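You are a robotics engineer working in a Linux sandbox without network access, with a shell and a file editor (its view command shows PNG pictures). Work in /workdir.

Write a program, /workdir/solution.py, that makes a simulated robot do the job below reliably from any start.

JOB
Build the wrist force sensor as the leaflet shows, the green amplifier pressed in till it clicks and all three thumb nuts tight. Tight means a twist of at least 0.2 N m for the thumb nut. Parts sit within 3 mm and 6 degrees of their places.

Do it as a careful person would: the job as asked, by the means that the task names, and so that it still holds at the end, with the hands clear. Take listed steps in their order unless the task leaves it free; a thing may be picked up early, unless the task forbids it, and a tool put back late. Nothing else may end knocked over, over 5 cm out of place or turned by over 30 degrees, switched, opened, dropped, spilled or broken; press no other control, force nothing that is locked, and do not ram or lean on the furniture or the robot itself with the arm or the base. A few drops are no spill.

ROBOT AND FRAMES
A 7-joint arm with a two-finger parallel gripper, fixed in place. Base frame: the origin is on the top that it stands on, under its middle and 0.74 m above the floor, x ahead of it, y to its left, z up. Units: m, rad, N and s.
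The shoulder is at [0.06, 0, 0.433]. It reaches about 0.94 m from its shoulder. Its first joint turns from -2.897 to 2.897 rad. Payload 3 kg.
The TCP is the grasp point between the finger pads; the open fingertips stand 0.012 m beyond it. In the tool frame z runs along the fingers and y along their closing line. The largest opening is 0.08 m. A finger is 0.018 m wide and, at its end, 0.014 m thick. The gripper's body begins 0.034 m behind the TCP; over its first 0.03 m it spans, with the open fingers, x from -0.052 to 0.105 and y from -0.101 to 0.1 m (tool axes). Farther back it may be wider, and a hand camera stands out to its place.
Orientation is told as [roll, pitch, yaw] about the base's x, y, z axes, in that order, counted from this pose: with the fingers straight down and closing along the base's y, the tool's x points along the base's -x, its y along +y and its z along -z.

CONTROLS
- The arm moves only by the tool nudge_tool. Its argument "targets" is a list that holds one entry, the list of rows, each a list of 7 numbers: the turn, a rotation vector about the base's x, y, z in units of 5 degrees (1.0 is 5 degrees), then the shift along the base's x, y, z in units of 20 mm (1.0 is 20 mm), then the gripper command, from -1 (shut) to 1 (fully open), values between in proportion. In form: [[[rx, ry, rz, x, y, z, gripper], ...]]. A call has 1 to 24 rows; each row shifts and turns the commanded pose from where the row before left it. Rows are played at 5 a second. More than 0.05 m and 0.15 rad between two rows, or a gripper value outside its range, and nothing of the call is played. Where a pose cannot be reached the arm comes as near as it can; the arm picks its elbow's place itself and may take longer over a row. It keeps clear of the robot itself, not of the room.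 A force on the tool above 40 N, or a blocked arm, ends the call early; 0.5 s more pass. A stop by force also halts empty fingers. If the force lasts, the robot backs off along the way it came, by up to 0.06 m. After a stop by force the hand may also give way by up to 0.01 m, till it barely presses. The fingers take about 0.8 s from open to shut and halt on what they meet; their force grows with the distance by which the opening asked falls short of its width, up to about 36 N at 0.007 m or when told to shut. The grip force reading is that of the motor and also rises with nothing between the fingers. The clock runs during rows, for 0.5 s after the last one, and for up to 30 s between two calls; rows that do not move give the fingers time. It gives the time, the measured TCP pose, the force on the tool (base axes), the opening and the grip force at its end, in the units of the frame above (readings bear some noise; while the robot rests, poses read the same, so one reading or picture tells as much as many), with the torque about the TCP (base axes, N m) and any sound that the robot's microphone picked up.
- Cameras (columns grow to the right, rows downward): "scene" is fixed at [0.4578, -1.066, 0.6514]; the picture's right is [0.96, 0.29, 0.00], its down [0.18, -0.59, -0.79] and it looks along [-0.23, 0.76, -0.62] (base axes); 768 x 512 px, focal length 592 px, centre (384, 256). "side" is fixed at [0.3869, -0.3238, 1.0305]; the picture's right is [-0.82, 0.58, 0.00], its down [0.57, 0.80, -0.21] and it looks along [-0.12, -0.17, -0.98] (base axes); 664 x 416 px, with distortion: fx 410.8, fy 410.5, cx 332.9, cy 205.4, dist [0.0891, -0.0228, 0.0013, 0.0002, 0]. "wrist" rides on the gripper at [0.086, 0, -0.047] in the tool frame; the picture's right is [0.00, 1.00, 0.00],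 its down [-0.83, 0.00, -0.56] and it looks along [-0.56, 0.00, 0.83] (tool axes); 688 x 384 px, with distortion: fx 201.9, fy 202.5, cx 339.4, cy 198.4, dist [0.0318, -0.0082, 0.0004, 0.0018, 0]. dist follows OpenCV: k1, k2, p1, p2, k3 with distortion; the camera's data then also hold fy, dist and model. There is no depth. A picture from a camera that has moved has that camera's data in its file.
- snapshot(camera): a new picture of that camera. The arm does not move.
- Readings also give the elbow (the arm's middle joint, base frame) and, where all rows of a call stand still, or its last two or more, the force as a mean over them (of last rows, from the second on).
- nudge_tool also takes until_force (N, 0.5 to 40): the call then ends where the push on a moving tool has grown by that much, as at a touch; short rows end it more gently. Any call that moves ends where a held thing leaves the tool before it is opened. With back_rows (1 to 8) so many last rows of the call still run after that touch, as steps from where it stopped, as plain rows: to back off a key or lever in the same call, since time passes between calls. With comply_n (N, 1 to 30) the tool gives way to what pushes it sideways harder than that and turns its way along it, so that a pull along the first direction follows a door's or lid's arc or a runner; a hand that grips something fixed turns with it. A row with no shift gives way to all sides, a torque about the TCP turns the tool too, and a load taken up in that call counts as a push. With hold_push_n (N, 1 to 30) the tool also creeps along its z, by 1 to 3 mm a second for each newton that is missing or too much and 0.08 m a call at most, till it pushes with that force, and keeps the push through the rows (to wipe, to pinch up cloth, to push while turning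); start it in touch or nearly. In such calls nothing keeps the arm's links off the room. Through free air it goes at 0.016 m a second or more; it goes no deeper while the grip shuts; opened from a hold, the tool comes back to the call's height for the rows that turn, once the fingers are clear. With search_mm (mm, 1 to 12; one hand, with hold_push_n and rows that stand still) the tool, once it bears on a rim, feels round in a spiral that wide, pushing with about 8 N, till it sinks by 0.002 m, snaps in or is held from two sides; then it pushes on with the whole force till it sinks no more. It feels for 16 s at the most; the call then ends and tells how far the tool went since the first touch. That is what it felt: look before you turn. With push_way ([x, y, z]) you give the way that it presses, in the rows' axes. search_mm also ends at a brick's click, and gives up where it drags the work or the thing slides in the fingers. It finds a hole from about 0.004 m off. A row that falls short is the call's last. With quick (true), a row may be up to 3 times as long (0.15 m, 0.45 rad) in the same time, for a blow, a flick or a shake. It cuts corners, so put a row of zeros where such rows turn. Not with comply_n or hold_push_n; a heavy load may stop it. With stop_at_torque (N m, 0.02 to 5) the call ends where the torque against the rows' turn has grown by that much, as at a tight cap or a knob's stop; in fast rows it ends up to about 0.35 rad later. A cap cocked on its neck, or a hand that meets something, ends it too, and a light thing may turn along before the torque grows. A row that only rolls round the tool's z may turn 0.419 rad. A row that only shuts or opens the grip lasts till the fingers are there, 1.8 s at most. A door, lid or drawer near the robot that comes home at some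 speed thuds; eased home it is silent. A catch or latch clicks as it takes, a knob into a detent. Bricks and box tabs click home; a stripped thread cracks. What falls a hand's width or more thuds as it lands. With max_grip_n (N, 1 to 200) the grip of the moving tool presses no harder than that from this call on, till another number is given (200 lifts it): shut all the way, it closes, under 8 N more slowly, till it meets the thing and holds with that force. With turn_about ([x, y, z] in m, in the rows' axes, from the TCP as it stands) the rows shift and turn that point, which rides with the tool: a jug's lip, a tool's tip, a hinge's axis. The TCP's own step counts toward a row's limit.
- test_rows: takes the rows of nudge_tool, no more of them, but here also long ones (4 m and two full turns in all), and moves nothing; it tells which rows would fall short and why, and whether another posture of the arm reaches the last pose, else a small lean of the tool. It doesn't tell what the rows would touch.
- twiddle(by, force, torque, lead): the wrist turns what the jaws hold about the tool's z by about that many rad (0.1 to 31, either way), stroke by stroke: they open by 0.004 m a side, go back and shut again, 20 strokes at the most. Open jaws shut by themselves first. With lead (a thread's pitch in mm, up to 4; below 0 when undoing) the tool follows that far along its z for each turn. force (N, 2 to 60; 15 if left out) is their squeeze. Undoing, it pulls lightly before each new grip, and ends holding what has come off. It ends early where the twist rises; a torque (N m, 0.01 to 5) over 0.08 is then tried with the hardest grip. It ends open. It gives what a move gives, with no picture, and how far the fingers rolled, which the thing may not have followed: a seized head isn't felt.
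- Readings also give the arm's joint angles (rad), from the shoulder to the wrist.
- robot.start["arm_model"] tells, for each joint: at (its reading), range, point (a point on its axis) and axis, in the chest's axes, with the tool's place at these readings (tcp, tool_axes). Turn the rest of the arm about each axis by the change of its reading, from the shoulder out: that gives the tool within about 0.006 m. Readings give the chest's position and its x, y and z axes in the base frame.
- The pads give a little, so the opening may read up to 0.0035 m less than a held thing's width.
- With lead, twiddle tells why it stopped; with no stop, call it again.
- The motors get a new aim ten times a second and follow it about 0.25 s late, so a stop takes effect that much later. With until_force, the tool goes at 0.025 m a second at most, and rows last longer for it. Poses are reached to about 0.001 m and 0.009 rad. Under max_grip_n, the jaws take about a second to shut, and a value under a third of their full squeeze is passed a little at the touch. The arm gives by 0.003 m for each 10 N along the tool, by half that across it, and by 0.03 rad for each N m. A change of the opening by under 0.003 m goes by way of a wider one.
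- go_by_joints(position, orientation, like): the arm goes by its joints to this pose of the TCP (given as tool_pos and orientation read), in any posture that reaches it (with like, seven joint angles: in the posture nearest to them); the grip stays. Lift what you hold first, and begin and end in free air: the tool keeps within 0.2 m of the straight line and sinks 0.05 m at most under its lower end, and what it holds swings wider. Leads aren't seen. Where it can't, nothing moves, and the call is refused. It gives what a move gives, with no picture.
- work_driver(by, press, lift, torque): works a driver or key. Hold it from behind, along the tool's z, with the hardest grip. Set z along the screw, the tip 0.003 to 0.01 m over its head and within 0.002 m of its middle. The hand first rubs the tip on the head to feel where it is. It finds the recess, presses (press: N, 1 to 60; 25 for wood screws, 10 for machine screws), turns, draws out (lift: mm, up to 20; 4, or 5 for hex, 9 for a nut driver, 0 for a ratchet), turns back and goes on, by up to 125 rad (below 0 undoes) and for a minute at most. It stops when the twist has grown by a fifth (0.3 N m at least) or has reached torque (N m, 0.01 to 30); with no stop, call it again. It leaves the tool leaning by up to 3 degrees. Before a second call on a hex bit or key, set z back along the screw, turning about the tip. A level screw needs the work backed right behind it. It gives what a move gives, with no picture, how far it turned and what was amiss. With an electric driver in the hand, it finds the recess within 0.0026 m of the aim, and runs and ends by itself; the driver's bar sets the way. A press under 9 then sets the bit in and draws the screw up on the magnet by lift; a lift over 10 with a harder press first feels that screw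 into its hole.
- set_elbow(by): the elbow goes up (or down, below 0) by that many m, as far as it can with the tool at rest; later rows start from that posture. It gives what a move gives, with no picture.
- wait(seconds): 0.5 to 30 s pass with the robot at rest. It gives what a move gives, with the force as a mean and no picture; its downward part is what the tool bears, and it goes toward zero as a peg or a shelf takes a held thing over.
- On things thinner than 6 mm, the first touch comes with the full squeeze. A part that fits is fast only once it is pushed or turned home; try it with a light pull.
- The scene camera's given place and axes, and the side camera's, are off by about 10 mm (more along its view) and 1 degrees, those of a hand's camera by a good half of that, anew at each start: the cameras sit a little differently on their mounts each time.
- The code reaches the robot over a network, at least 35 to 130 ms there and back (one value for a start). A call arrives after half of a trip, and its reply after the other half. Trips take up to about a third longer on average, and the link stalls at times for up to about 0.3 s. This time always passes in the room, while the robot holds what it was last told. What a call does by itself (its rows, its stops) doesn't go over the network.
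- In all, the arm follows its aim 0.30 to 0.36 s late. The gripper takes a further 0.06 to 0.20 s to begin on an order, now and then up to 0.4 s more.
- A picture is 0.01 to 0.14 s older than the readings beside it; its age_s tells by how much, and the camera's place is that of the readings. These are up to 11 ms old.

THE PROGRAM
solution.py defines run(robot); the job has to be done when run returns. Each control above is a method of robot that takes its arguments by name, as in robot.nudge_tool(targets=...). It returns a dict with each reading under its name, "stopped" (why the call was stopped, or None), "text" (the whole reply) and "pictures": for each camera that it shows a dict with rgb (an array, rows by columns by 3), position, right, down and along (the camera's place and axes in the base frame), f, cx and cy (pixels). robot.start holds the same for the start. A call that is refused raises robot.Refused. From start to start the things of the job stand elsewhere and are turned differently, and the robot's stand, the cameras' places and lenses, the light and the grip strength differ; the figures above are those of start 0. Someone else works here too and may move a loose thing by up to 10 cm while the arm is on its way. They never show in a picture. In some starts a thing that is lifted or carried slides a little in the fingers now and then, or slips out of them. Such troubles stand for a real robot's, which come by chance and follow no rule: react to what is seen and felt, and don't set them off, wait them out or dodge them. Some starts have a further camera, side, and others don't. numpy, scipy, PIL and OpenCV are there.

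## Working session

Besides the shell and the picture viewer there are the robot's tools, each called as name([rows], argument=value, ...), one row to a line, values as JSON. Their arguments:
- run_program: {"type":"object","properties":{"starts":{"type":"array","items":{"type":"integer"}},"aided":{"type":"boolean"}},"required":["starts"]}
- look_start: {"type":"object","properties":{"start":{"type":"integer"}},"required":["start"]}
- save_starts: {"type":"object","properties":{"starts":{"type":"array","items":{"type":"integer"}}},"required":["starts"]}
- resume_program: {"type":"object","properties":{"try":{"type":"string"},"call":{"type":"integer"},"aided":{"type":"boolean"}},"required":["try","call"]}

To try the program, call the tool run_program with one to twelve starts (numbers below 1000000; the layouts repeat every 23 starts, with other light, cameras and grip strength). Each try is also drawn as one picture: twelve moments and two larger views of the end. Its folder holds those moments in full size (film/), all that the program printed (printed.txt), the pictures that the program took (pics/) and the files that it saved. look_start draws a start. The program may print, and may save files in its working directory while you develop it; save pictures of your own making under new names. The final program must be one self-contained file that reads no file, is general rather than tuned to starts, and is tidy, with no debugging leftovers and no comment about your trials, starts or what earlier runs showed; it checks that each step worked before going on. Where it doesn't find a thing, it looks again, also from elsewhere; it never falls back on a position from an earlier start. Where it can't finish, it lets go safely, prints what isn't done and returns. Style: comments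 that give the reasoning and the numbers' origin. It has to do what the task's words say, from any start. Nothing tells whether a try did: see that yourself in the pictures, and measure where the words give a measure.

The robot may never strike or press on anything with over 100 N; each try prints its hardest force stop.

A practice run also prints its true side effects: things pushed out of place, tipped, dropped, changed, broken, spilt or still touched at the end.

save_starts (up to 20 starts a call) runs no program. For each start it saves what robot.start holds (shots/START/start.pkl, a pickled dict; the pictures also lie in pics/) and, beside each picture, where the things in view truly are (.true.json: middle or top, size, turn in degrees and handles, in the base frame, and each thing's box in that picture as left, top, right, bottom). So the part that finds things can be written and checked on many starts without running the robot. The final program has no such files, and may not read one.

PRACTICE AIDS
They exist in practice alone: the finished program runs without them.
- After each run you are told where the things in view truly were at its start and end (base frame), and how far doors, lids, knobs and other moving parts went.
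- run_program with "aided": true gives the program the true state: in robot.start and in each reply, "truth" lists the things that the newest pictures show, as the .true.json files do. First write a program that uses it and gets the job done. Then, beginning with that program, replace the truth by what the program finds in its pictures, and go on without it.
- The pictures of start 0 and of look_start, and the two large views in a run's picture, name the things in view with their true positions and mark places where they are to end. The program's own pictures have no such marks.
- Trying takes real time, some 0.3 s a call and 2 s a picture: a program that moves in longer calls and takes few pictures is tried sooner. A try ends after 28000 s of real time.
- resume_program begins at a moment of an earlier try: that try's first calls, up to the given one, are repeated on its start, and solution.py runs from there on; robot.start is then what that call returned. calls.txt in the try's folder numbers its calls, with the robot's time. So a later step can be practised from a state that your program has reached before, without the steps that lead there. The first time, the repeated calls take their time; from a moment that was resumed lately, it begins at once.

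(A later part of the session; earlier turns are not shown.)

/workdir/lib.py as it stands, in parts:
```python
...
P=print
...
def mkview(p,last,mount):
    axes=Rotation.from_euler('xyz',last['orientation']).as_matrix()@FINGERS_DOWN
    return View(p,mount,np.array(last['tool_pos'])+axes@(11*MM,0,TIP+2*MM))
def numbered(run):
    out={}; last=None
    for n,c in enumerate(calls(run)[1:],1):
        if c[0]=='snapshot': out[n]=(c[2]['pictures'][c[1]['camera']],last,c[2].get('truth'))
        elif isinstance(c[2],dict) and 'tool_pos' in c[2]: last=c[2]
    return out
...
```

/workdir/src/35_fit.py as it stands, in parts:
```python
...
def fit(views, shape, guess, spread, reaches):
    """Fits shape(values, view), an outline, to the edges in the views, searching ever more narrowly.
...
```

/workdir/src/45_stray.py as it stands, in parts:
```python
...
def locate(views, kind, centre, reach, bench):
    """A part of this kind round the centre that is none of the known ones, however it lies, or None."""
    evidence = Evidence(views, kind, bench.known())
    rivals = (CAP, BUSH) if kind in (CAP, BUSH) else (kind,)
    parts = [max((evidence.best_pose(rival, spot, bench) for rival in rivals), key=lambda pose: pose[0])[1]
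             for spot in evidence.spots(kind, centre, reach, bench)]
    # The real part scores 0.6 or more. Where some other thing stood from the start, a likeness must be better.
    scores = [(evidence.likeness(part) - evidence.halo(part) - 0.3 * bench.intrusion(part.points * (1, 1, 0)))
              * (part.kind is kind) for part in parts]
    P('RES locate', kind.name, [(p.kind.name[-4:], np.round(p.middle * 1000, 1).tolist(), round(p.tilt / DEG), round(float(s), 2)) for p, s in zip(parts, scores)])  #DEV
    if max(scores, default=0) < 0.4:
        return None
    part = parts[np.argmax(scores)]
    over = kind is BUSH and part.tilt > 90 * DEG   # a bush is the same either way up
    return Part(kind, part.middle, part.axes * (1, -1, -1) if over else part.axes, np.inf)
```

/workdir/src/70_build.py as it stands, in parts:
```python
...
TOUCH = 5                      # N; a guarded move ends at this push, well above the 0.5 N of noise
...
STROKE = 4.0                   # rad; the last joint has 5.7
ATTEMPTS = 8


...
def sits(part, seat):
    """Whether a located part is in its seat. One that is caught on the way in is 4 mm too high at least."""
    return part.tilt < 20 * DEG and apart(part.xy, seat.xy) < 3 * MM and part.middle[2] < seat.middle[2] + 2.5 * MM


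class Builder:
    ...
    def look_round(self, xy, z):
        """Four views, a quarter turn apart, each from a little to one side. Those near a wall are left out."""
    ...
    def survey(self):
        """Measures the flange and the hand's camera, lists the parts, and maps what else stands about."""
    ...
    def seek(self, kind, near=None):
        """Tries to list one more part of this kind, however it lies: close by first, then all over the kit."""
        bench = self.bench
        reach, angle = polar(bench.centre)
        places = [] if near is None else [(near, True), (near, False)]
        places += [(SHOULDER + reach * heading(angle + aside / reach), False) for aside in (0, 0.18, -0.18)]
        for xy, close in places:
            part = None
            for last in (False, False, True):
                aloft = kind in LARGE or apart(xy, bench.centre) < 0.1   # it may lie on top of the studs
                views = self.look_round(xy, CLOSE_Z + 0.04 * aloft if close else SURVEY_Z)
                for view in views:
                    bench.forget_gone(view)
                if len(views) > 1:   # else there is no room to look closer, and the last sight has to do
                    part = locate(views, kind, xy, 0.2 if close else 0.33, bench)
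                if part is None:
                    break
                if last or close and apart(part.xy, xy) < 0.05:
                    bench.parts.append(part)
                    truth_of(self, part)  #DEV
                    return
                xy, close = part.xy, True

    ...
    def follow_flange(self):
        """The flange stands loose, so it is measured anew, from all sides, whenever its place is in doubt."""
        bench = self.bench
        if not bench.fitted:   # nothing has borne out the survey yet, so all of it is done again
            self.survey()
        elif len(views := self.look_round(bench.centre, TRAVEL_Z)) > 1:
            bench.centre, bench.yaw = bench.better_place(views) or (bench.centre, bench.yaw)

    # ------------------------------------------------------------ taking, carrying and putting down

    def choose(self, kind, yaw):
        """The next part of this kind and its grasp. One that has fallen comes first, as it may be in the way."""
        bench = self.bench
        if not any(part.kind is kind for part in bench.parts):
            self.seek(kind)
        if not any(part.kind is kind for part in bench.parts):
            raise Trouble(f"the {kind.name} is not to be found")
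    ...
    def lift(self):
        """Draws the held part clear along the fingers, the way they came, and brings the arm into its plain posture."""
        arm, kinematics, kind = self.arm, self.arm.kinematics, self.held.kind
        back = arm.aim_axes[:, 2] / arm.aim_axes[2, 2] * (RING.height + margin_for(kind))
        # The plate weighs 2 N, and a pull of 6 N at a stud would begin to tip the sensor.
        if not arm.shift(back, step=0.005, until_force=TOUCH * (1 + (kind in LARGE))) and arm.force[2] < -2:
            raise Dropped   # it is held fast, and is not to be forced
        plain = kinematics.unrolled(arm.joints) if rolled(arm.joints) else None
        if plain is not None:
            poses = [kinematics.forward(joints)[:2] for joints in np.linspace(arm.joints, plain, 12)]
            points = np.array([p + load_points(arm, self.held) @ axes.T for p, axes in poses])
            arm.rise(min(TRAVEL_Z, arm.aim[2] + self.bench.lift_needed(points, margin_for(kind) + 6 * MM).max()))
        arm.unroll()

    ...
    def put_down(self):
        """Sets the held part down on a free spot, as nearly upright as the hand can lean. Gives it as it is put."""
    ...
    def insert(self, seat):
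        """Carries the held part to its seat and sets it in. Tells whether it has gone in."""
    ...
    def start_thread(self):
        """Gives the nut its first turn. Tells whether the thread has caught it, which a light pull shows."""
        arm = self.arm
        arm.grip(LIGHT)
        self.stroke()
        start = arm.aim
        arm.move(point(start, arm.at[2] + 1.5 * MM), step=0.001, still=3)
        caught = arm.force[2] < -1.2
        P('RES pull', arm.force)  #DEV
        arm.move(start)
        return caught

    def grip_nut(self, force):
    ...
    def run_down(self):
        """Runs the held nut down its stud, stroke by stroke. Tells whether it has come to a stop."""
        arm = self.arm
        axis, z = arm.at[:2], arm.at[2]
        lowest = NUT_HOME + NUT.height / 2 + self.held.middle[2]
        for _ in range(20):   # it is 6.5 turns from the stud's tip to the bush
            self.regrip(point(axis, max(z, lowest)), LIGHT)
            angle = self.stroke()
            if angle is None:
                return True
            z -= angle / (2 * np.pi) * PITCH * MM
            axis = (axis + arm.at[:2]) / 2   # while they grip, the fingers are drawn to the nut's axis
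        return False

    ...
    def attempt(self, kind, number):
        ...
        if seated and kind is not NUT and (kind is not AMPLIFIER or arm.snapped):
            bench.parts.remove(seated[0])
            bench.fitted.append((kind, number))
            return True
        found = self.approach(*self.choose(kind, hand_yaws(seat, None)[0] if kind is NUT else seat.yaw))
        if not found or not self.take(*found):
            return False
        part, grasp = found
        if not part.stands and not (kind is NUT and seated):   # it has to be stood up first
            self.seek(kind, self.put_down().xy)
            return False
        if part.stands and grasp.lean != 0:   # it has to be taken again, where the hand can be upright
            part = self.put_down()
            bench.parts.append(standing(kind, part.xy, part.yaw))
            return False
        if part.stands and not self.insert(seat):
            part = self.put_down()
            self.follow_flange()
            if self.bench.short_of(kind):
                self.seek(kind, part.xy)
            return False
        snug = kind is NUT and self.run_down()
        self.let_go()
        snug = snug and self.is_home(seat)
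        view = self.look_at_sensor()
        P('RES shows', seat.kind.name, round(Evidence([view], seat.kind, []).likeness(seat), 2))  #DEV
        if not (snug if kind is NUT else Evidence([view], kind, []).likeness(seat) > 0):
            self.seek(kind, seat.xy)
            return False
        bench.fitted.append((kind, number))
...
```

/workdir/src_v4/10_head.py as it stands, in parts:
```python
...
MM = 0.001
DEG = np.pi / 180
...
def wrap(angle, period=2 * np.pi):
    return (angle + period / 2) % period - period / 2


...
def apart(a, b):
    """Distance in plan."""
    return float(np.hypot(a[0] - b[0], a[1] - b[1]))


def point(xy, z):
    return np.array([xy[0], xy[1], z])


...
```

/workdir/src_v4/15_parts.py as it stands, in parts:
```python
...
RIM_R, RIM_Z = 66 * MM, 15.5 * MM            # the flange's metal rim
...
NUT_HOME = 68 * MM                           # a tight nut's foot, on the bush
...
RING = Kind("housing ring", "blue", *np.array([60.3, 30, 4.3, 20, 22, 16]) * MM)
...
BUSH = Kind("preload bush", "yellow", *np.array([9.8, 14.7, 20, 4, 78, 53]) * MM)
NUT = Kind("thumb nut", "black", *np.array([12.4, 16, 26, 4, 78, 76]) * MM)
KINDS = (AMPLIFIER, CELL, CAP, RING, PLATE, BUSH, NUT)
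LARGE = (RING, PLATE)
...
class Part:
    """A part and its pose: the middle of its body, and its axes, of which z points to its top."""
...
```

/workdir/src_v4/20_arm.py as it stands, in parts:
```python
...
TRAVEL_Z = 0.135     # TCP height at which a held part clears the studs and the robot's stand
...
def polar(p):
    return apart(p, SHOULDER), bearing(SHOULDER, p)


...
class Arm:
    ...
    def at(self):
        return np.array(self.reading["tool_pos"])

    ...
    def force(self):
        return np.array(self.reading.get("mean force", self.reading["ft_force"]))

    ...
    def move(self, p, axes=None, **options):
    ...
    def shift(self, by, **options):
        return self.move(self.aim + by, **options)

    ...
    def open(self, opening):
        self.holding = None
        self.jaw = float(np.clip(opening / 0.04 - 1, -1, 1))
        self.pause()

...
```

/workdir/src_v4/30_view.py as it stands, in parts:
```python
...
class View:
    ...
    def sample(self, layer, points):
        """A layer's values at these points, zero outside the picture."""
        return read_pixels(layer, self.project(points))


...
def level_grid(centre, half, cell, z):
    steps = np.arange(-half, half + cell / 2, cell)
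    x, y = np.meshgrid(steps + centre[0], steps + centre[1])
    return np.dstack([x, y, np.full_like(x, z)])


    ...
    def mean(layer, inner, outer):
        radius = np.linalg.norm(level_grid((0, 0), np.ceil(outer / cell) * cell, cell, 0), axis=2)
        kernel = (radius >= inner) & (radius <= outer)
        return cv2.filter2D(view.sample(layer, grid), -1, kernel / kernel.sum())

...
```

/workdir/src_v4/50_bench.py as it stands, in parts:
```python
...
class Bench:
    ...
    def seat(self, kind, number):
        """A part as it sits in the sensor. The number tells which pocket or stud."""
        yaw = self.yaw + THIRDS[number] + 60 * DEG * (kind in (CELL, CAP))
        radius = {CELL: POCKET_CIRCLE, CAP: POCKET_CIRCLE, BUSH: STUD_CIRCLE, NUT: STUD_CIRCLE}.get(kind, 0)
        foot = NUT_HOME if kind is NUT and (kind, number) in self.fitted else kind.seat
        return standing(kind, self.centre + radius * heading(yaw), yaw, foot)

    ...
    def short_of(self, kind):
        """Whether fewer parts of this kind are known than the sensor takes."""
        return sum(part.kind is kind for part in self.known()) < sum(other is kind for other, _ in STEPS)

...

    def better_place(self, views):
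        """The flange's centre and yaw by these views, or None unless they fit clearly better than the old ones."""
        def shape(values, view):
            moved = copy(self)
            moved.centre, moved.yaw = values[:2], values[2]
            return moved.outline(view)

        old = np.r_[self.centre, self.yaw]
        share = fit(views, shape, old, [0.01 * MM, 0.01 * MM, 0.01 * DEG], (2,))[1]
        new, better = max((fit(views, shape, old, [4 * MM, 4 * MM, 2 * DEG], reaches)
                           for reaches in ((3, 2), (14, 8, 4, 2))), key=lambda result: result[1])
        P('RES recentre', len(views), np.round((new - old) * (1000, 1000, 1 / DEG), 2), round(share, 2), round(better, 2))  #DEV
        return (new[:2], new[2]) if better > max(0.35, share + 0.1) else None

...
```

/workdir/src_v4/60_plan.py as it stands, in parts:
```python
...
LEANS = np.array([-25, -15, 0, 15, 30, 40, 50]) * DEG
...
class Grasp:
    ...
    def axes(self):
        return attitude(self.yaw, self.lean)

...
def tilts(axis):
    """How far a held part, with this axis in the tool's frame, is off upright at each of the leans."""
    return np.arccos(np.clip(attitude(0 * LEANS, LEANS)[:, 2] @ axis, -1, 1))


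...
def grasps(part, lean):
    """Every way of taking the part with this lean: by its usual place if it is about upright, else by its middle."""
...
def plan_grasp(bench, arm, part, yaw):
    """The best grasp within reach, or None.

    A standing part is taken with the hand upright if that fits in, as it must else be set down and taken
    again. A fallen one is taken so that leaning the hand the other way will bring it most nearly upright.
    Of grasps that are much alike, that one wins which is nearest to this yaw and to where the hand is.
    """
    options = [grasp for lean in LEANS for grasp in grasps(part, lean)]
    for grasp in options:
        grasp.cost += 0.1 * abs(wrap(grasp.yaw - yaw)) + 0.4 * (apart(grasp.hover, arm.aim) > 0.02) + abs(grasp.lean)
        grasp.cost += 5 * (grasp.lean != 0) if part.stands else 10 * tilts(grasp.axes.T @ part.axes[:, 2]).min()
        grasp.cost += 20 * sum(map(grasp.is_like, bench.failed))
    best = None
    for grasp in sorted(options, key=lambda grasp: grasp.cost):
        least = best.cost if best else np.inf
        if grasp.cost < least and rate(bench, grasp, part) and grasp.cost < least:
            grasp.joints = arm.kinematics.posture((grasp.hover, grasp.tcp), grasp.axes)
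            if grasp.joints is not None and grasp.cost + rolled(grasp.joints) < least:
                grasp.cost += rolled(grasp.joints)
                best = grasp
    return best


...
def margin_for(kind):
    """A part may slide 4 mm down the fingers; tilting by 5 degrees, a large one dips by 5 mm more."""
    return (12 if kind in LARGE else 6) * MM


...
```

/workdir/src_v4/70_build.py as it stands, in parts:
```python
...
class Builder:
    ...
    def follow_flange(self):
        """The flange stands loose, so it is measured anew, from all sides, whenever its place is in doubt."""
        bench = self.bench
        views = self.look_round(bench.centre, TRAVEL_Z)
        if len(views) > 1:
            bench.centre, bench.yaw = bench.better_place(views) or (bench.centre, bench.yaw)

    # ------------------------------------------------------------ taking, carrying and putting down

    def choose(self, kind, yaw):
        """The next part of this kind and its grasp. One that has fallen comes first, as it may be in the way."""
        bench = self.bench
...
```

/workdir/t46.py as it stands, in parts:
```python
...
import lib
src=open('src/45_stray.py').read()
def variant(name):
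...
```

```bash
cd /workdir && python - <<'E'
def rep(a,b):
    global s
    assert s.count(a)==1,a
    s=s.replace(a,b)
p='src/70_build.py'; s=open(p).read()
rep("ATTEMPTS = 8\n","ATTEMPTS = 12                  # for each part; standing a fallen one up takes up to three\n")
rep('''    return part.tilt < 20 * DEG and apart(part.xy, seat.xy) < 3 * MM and part.middle[2] < seat.middle[2] + 2.5 * MM
''','''    near = apart(part.xy, seat.xy) < (6 if seat.kind is NUT else 3) * MM
    return near and part.tilt < 20 * DEG and part.middle[2] < seat.middle[2] + 2.5 * MM
''')
rep('''        reach, angle = polar(bench.centre)
        places = [] if''','''        if near is not None and apart(near, bench.centre) < RIM_R:   # what went wrong may have shifted the sensor
            self.follow_flange()
        reach, angle = polar(bench.centre)
        places = [] if''')
a=s.index("        if not bench.fitted:   # nothing has borne"); b=s.index("    # ------------------------------------------------------------ taking")
s=s[:a]+'''        views = self.look_round(bench.centre, TRAVEL_Z)
        if len(views) > 1:
            rough = bench.rough_centre(views)
            if apart(rough, bench.centre) > 0.02:
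                views += self.look_round(rough, TRAVEL_Z)
            bench.centre, bench.yaw = bench.better_place(views) or (bench.centre, bench.yaw)

'''+s[b:]
rep('''        back = arm.aim_axes[:, 2] / arm.aim_axes[2, 2] * (RING.height + margin_for(kind))
        # The plate weighs 2 N, and a pull of 6 N at a stud would begin to tip the sensor.
        if not arm.shift(back, step=0.005, until_force=TOUCH * (1 + (kind in LARGE))) and arm.force[2] < -2:
            raise Dropped   # it is held fast, and is not to be forced
''','''        clear = arm.aim + arm.aim_axes[:, 2] / arm.aim_axes[2, 2] * (RING.height + margin_for(kind))
        limit = TOUCH * (1 + (kind in LARGE))   # the plate weighs 2 N; 6 N at a stud would tip the sensor
        # A mere rub ends a pull too. What ends four of them is held fast, and is not to be forced.
        if all(not arm.move(clear, step=0.005, until_force=limit) and arm.reading["stopped"] for _ in range(4)):
            raise Dropped
''')
rep('''        start = arm.aim
        arm.move(point(start, arm.at[2] + 1.5 * MM), step=0.001, still=3)
        caught = arm.force[2] < -1.2
        P('RES pull', arm.force)  #DEV
        arm.move(start)
        return caught
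''','''        start, z = arm.aim, arm.at[2]
        # The joints stick by 1 mm, which is 3 N, so the pull goes on till the nut holds or has clearly risen.
        for rise in np.arange(1.5, 7) * MM:
            arm.move(point(start, z + rise), step=0.001, still=3)
            caught = arm.force[2] < -2.5
            P('RES pull', round(rise * 1000, 1), round((arm.at[2] - z) * 1000, 1), arm.force)  #DEV
            if caught or arm.at[2] > z + 2.5 * MM:
                break
        arm.move(start)
        return caught
''')
rep('''        lowest = NUT_HOME + NUT.height / 2 + self.held.middle[2]
''','''        lowest = NUT_HOME + NUT.height / 2 + self.held.middle[2]
''')
rep('''        if not part.stands and not (kind is NUT and seated):   # it has to be stood up first
''','''        on_stud = kind is NUT and part in seated
        if not part.stands and not on_stud:   # it has to be stood up first
''')
rep('''        if part.stands and not self.insert(seat):
            part = self.put_down()
            self.follow_flange()
            if self.bench.short_of(kind):
                self.seek(kind, part.xy)
            return False
''','''        if not (self.start_thread() if on_stud else self.insert(seat)):
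            part = self.put_down()
            self.follow_flange()
            self.seek(kind, part.xy)
            return False
''')
open(p,'w').write(s)

p='src/60_plan.py'; s=open(p).read()
rep('''        grasp.cost += 5 * (grasp.lean != 0) if part.stands else 10 * tilts(grasp.axes.T @ part.axes[:, 2]).min()
''','''        grasp.cost += 5 * (grasp.lean != 0) if upright else 10 * tilts(grasp.axes.T @ part.axes[:, 2]).min()
''')
rep('''    options = [grasp for lean in LEANS for grasp in grasps(part, lean)]
''','''    upright = part.stands or part.tilt < 3 * DEG
    options = [grasp for lean in LEANS for grasp in grasps(part, lean)]
''')
open(p,'w').write(s)

p='src/45_stray.py'; s=open(p).read()
rep('''    over = kind is BUSH and part.tilt > 90 * DEG   # a bush is the same either way up
''','''    if kind is NUT and part.middle[2] > NUT_HOME + 4 * MM:   # only a stud holds it so high, and that upright
        return Part(kind, part.middle, np.eye(3), np.inf)
    over = kind is BUSH and part.tilt > 90 * DEG   # a bush is the same either way up
''')
open(p,'w').write(s)

p='src/50_bench.py'; s=open(p).read()
rep('''    def better_place(self, views):
''','''    def rough_centre(self, views):
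        """The middle of the round patch, as large as the flange, where none of these views shows the bench."""
        cell = 3 * MM
        grid = level_grid(self.centre, 0.21, cell, RIM_Z / 2)
        bare = np.max([view.sample(view.bench, grid) for view in views], axis=0)
        for part in self.parts:
            bare[np.linalg.norm(grid[..., :2] - part.xy, axis=2) < part.kind.radius] = 1
        radius = np.linalg.norm(level_grid((0, 0), 30 * cell, cell, 0), axis=2) / RIM_R
        inside, around = radius < 1, (radius > 1.1) & (radius < 1.35)
        score = cv2.filter2D(bare, -1, around / around.sum() - inside / inside.sum())
        score -= np.linalg.norm(grid[..., :2] - self.centre, axis=2)   # of two alike, the nearer one wins
        return grid.reshape(-1, 3)[score.argmax(), :2]

    def better_place(self, views):
''')
rep('''        new, better = max((fit(views, shape, old, [4 * MM, 4 * MM, 2 * DEG], reaches)
                           for reaches in ((3, 2), (14, 8, 4, 2))), key=lambda result: result[1])
''','''        tries = [(old, (3, 2)), (old, (14, 8, 4, 2))]
        if len(views) > 1:   # it is followed far only by views from all sides
            rough = self.rough_centre(views)
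            tries += [(np.r_[rough, self.yaw + turn], (8, 4, 2)) for turn in np.arange(-40, 41, 10) * DEG]
        # Round edges fit at any yaw, so a large turn has to fit clearly better than a small one.
        new, better = max((fit(views, shape, guess, [4 * MM, 4 * MM, 3 * DEG], reaches) for guess, reaches in tries),
                          key=lambda result: result[1] - 0.1 * (abs(result[0][2] - self.yaw) > 5 * DEG))
''')
open(p,'w').write(s)
E
cat > t48.py <<'E'
from lib import *
import lib,re
def sets(run):
    N=numbered(run); b,_,m=survey(run); sn=[]
    for l in open(f'runs/{run}/out.txt'):
        if 'snap wrist' in l: sn.append(int(l.split()[0][1:]))
        elif l.startswith('RES fitted'):
            k=[k for k in KINDS if k.name in l][0]
            if (k,int(l.split()[-2])) not in b.fitted: b.fitted.append((k,int(l.split()[-2])))
            b.parts=[p for p in b.parts if p.kind is not k or k not in LARGE]
        elif l.startswith('RES locate') or l.startswith('RES recentre 4'):
            ks=sn[-4:]; sn=[]
            if len(ks)==4: yield l[:14],ks,[mkview(*N[x][:2],m) for x in ks],b,[N[x][2] for x in ks],np.mean([N[x][1]['tool_pos'] for x in ks],axis=0)
lib.P=lambda *a:print('     ',*a[2:])
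for run in sys.argv[1:]:
    for what,ks,views,b,T,c in sets(run):
        fl=[u for t in T for u in (t['things'] if isinstance(t,dict) else t or []) if u['name']=='sensor flange']
        if c[2]>0.2 or not fl or apart(c,fl[0]['centre'])>0.125: continue
        t0=time.time(); r=b.rough_centre(views)
        print(run[4:],what,ks[0],'fitted',len(b.fitted),'looked %.0f off; moved'%(apart(c,fl[0]['centre'])*1000),np.round((fl[0]['centre'][:2]-b.centre)*1000),round(wrap((fl[0]['yaw']-90)*DEG-b.yaw)/DEG),'rough err',np.round((r-fl[0]['centre'][:2])*1000))
        b.better_place(views); print('      %.1fs'%(time.time()-t0))
E
export OMP_NUM_THREADS=1; (python t48.py 026_start89 025_start66 > e0.txt 2>&1 & python t48.py 026_start88 026_start83 026_start78 026_start75 > e1.txt 2>&1; wait); cat e0.txt e1.txt | paste - - - | sed 's/  */ /g'
```

```text
start89 RES locate loa 89 fitted 1 looked 108 off; moved [-0. 0.] 0 rough err [-9. -0.]	 [-0.34 0.17 -0.18] 0.52 0.54	 4.3s
start89 RES recentre 4 128 fitted 1 looked 0 off; moved [-0. 0.] 0 rough err [ 0. -0.]	 [-0.04 0.24 0.71] 0.75 0.77	 3.5s
start89 RES recentre 4 349 fitted 10 looked 0 off; moved [-0. 0.] 0 rough err [ 0. -0.]	 [-0.46 -0.89 0.62] 0.63 0.64	 4.5s
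start89 RES locate thu 408 fitted 12 looked 38 off; moved [3. 2.] 1 rough err [-3. -2.]	 [2.57 2.57 1.81] 0.17 0.46	 6.6s
start89 RES locate thu 432 fitted 12 looked 67 off; moved [20. 10.] -17 rough err [-8. -1.]	 [13.43 11.46 -1.02] 0.09 0.16	 9.6s
start89 RES locate thu 456 fitted 12 looked 74 off; moved [26. 11.] -21 rough err [-8. 1.]	 [21.51 14.04 -3.57] 0.06 0.14	 12.3s
start89 RES locate thu 479 fitted 12 looked 72 off; moved [35. 8.] -22 rough err [-8. 1.]	 [-3.93 3.21 -1.68] 0.09 0.13	 7.8s
start89 RES locate thu 510 fitted 12 looked 49 off; moved [58. -2.] -53 rough err [-7. 2.]	 [49.73 -1.08 2.56] 0.05 0.08	 7.4s
start89 RES recentre 4 617 fitted 12 looked 110 off; moved [ 81. -75.] -98 rough err [ 6. -3.]	 [ 82.42 -75.96 22.42] 0.05 0.45	 8.5s
start89 RES recentre 4 678 fitted 12 looked 110 off; moved [ 81. -75.] -98 rough err [ 6. -3.]	 [ 82.35 -75.86 22.57] 0.05 0.47	 7.8s
start89 RES recentre 4 735 fitted 12 looked 110 off; moved [ 81. -75.] -98 rough err [ 6. -3.]	 [ 82.52 -75.93 22.54] 0.05 0.47	 7.9s
start66 RES recentre 4 60 fitted 0 looked 1 off; moved [-0. -1.] 0 rough err [0. 1.]	 [-0.14 0.26 0.2 ] 0.92 0.93	 2.5s
start66 RES recentre 4 115 fitted 0 looked 4 off; moved [-0. 4.] 5 rough err [0. 2.]	 [0.09 4.99 4.48] 0.29 0.93	 2.2s
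start66 RES recentre 4 173 fitted 0 looked 1 off; moved [-0. 4.] 5 rough err [0. 2.]	 [-0.3 5.25 3.91] 0.31 0.93	 2.2s
start66 RES recentre 4 227 fitted 0 looked 72 off; moved [-30. 70.] -34 rough err [-3. 5.]	 [-30.22 70.78 55.97] 0.08 0.85	 2.5s
start66 RES recentre 4 284 fitted 0 looked 72 off; moved [-30. 70.] -34 rough err [-3. 5.]	 [-30.31 70.96 56.09] 0.04 0.84	 2.2s
start66 RES recentre 4 343 fitted 0 looked 81 off; moved [-24. 82.] -19 rough err [-3. 5.]	 [-23.69 82.93 -17.33] 0.03 0.81	 2.4s
start66 RES recentre 4 403 fitted 0 looked 81 off; moved [-23. 82.] -20 rough err [-1. 5.]	 [-23.41 82.74 68.99] 0.03 0.81	 2.7s
start66 RES recentre 4 460 fitted 0 looked 81 off; moved [-23. 82.] -20 rough err [-1. 5.]	 [-23.16 82.91 68.17] 0.03 0.78	 2.7s
start88 RES recentre 4 344 fitted 10 looked 1 off; moved [ 0. -0.] 0 rough err [-0. 0.]	 [ 0.25 0.2 -0.23] 0.57 0.6	 4.2s
start88 RES locate thu 498 fitted 13 looked 92 off; moved [ 0. -0.] 0 rough err [ 3. 12.]	 [ 0.22 0.78 -0.68] 0.3 0.33	 8.2s
start88 RES locate thu 531 fitted 13 looked 91 off; moved [ 0. -0.] 0 rough err [3. 9.]	 [ 0.31 0.71 -0.83] 0.4 0.41	 7.8s
start88 RES locate thu 562 fitted 13 looked 105 off; moved [ 0. -0.] 0 rough err [-0. 6.]	 [ 0.11 0.68 -0.84] 0.34 0.33	 12.0s
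start88 RES locate thu 595 fitted 13 looked 103 off; moved [ 0. -0.] 0 rough err [3. 9.]	 [ 0.13 0.81 -0.75] 0.35 0.35	 11.2s
start88 RES locate thu 628 fitted 13 looked 103 off; moved [ 0. -0.] 0 rough err [3. 9.]	 [ 0.07 0.49 -0.74] 0.33 0.36	 8.1s
start88 RES recentre 4 678 fitted 13 looked 1 off; moved [ 0. -0.] 0 rough err [-0. 0.]	 [ 0.15 0.19 -0.73] 0.55 0.54	 7.7s
start83 RES recentre 4 286 fitted 10 looked 0 off; moved [ 0. -0.] 0 rough err [-0. 0.]	 [ 0.68 -0.18 -0.15] 0.57 0.57	 4.8s
start83 RES recentre 4 597 fitted 15 looked 1 off; moved [0. 1.] 1 rough err [-0. -1.]	 [-0.33 0.59 0.66] 0.41 0.4	 11.2s
start83 RES recentre 4 644 fitted 15 looked 1 off; moved [0. 1.] 1 rough err [-0. -1.]	 [-0.32 0.74 0.64] 0.41 0.41	 11.1s
start83 RES recentre 4 668 fitted 15 looked 1 off; moved [0. 1.] 0 rough err [-0. -1.]	 [-0.02 0.58 0.61] 0.41 0.41	 10.8s
start83 RES recentre 4 692 fitted 15 looked 1 off; moved [0. 1.] 0 rough err [-0. -1.]	 [0.07 0.91 0.76] 0.35 0.36	 11.7s
start78 RES recentre 4 232 fitted 8 looked 0 off; moved [ 0. -0.] 0 rough err [-0. 0.]	 [-0.37 -0.97 0.34] 0.06 0.07	 12.4s
start75 RES locate loa 256 fitted 6 looked 124 off; moved [ 0. -0.] 0 rough err [-0. -9.]	 [ 0.05 -0.73 0.24] 0.49 0.51	 12.1s
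start75 RES recentre 4 386 fitted 9 looked 2 off; moved [ 0. -0.] 0 rough err [-0. 0.]	 [ 0.29 -0.74 0.3 ] 0.75 0.72	 4.1s
start75 RES recentre 4 423 fitted 10 looked 2 off; moved [ 0. -0.] 0 rough err [-0. 0.]	 [ 0.26 -0.15 0.39] 0.46 0.49	 6.3s
start75 RES locate thu 471 fitted 12 looked 35 off; moved [ 0. -0.] 0 rough err [3. 3.]	 [0.32 0.37 0.77] 0.41 0.41	 9.8s
```

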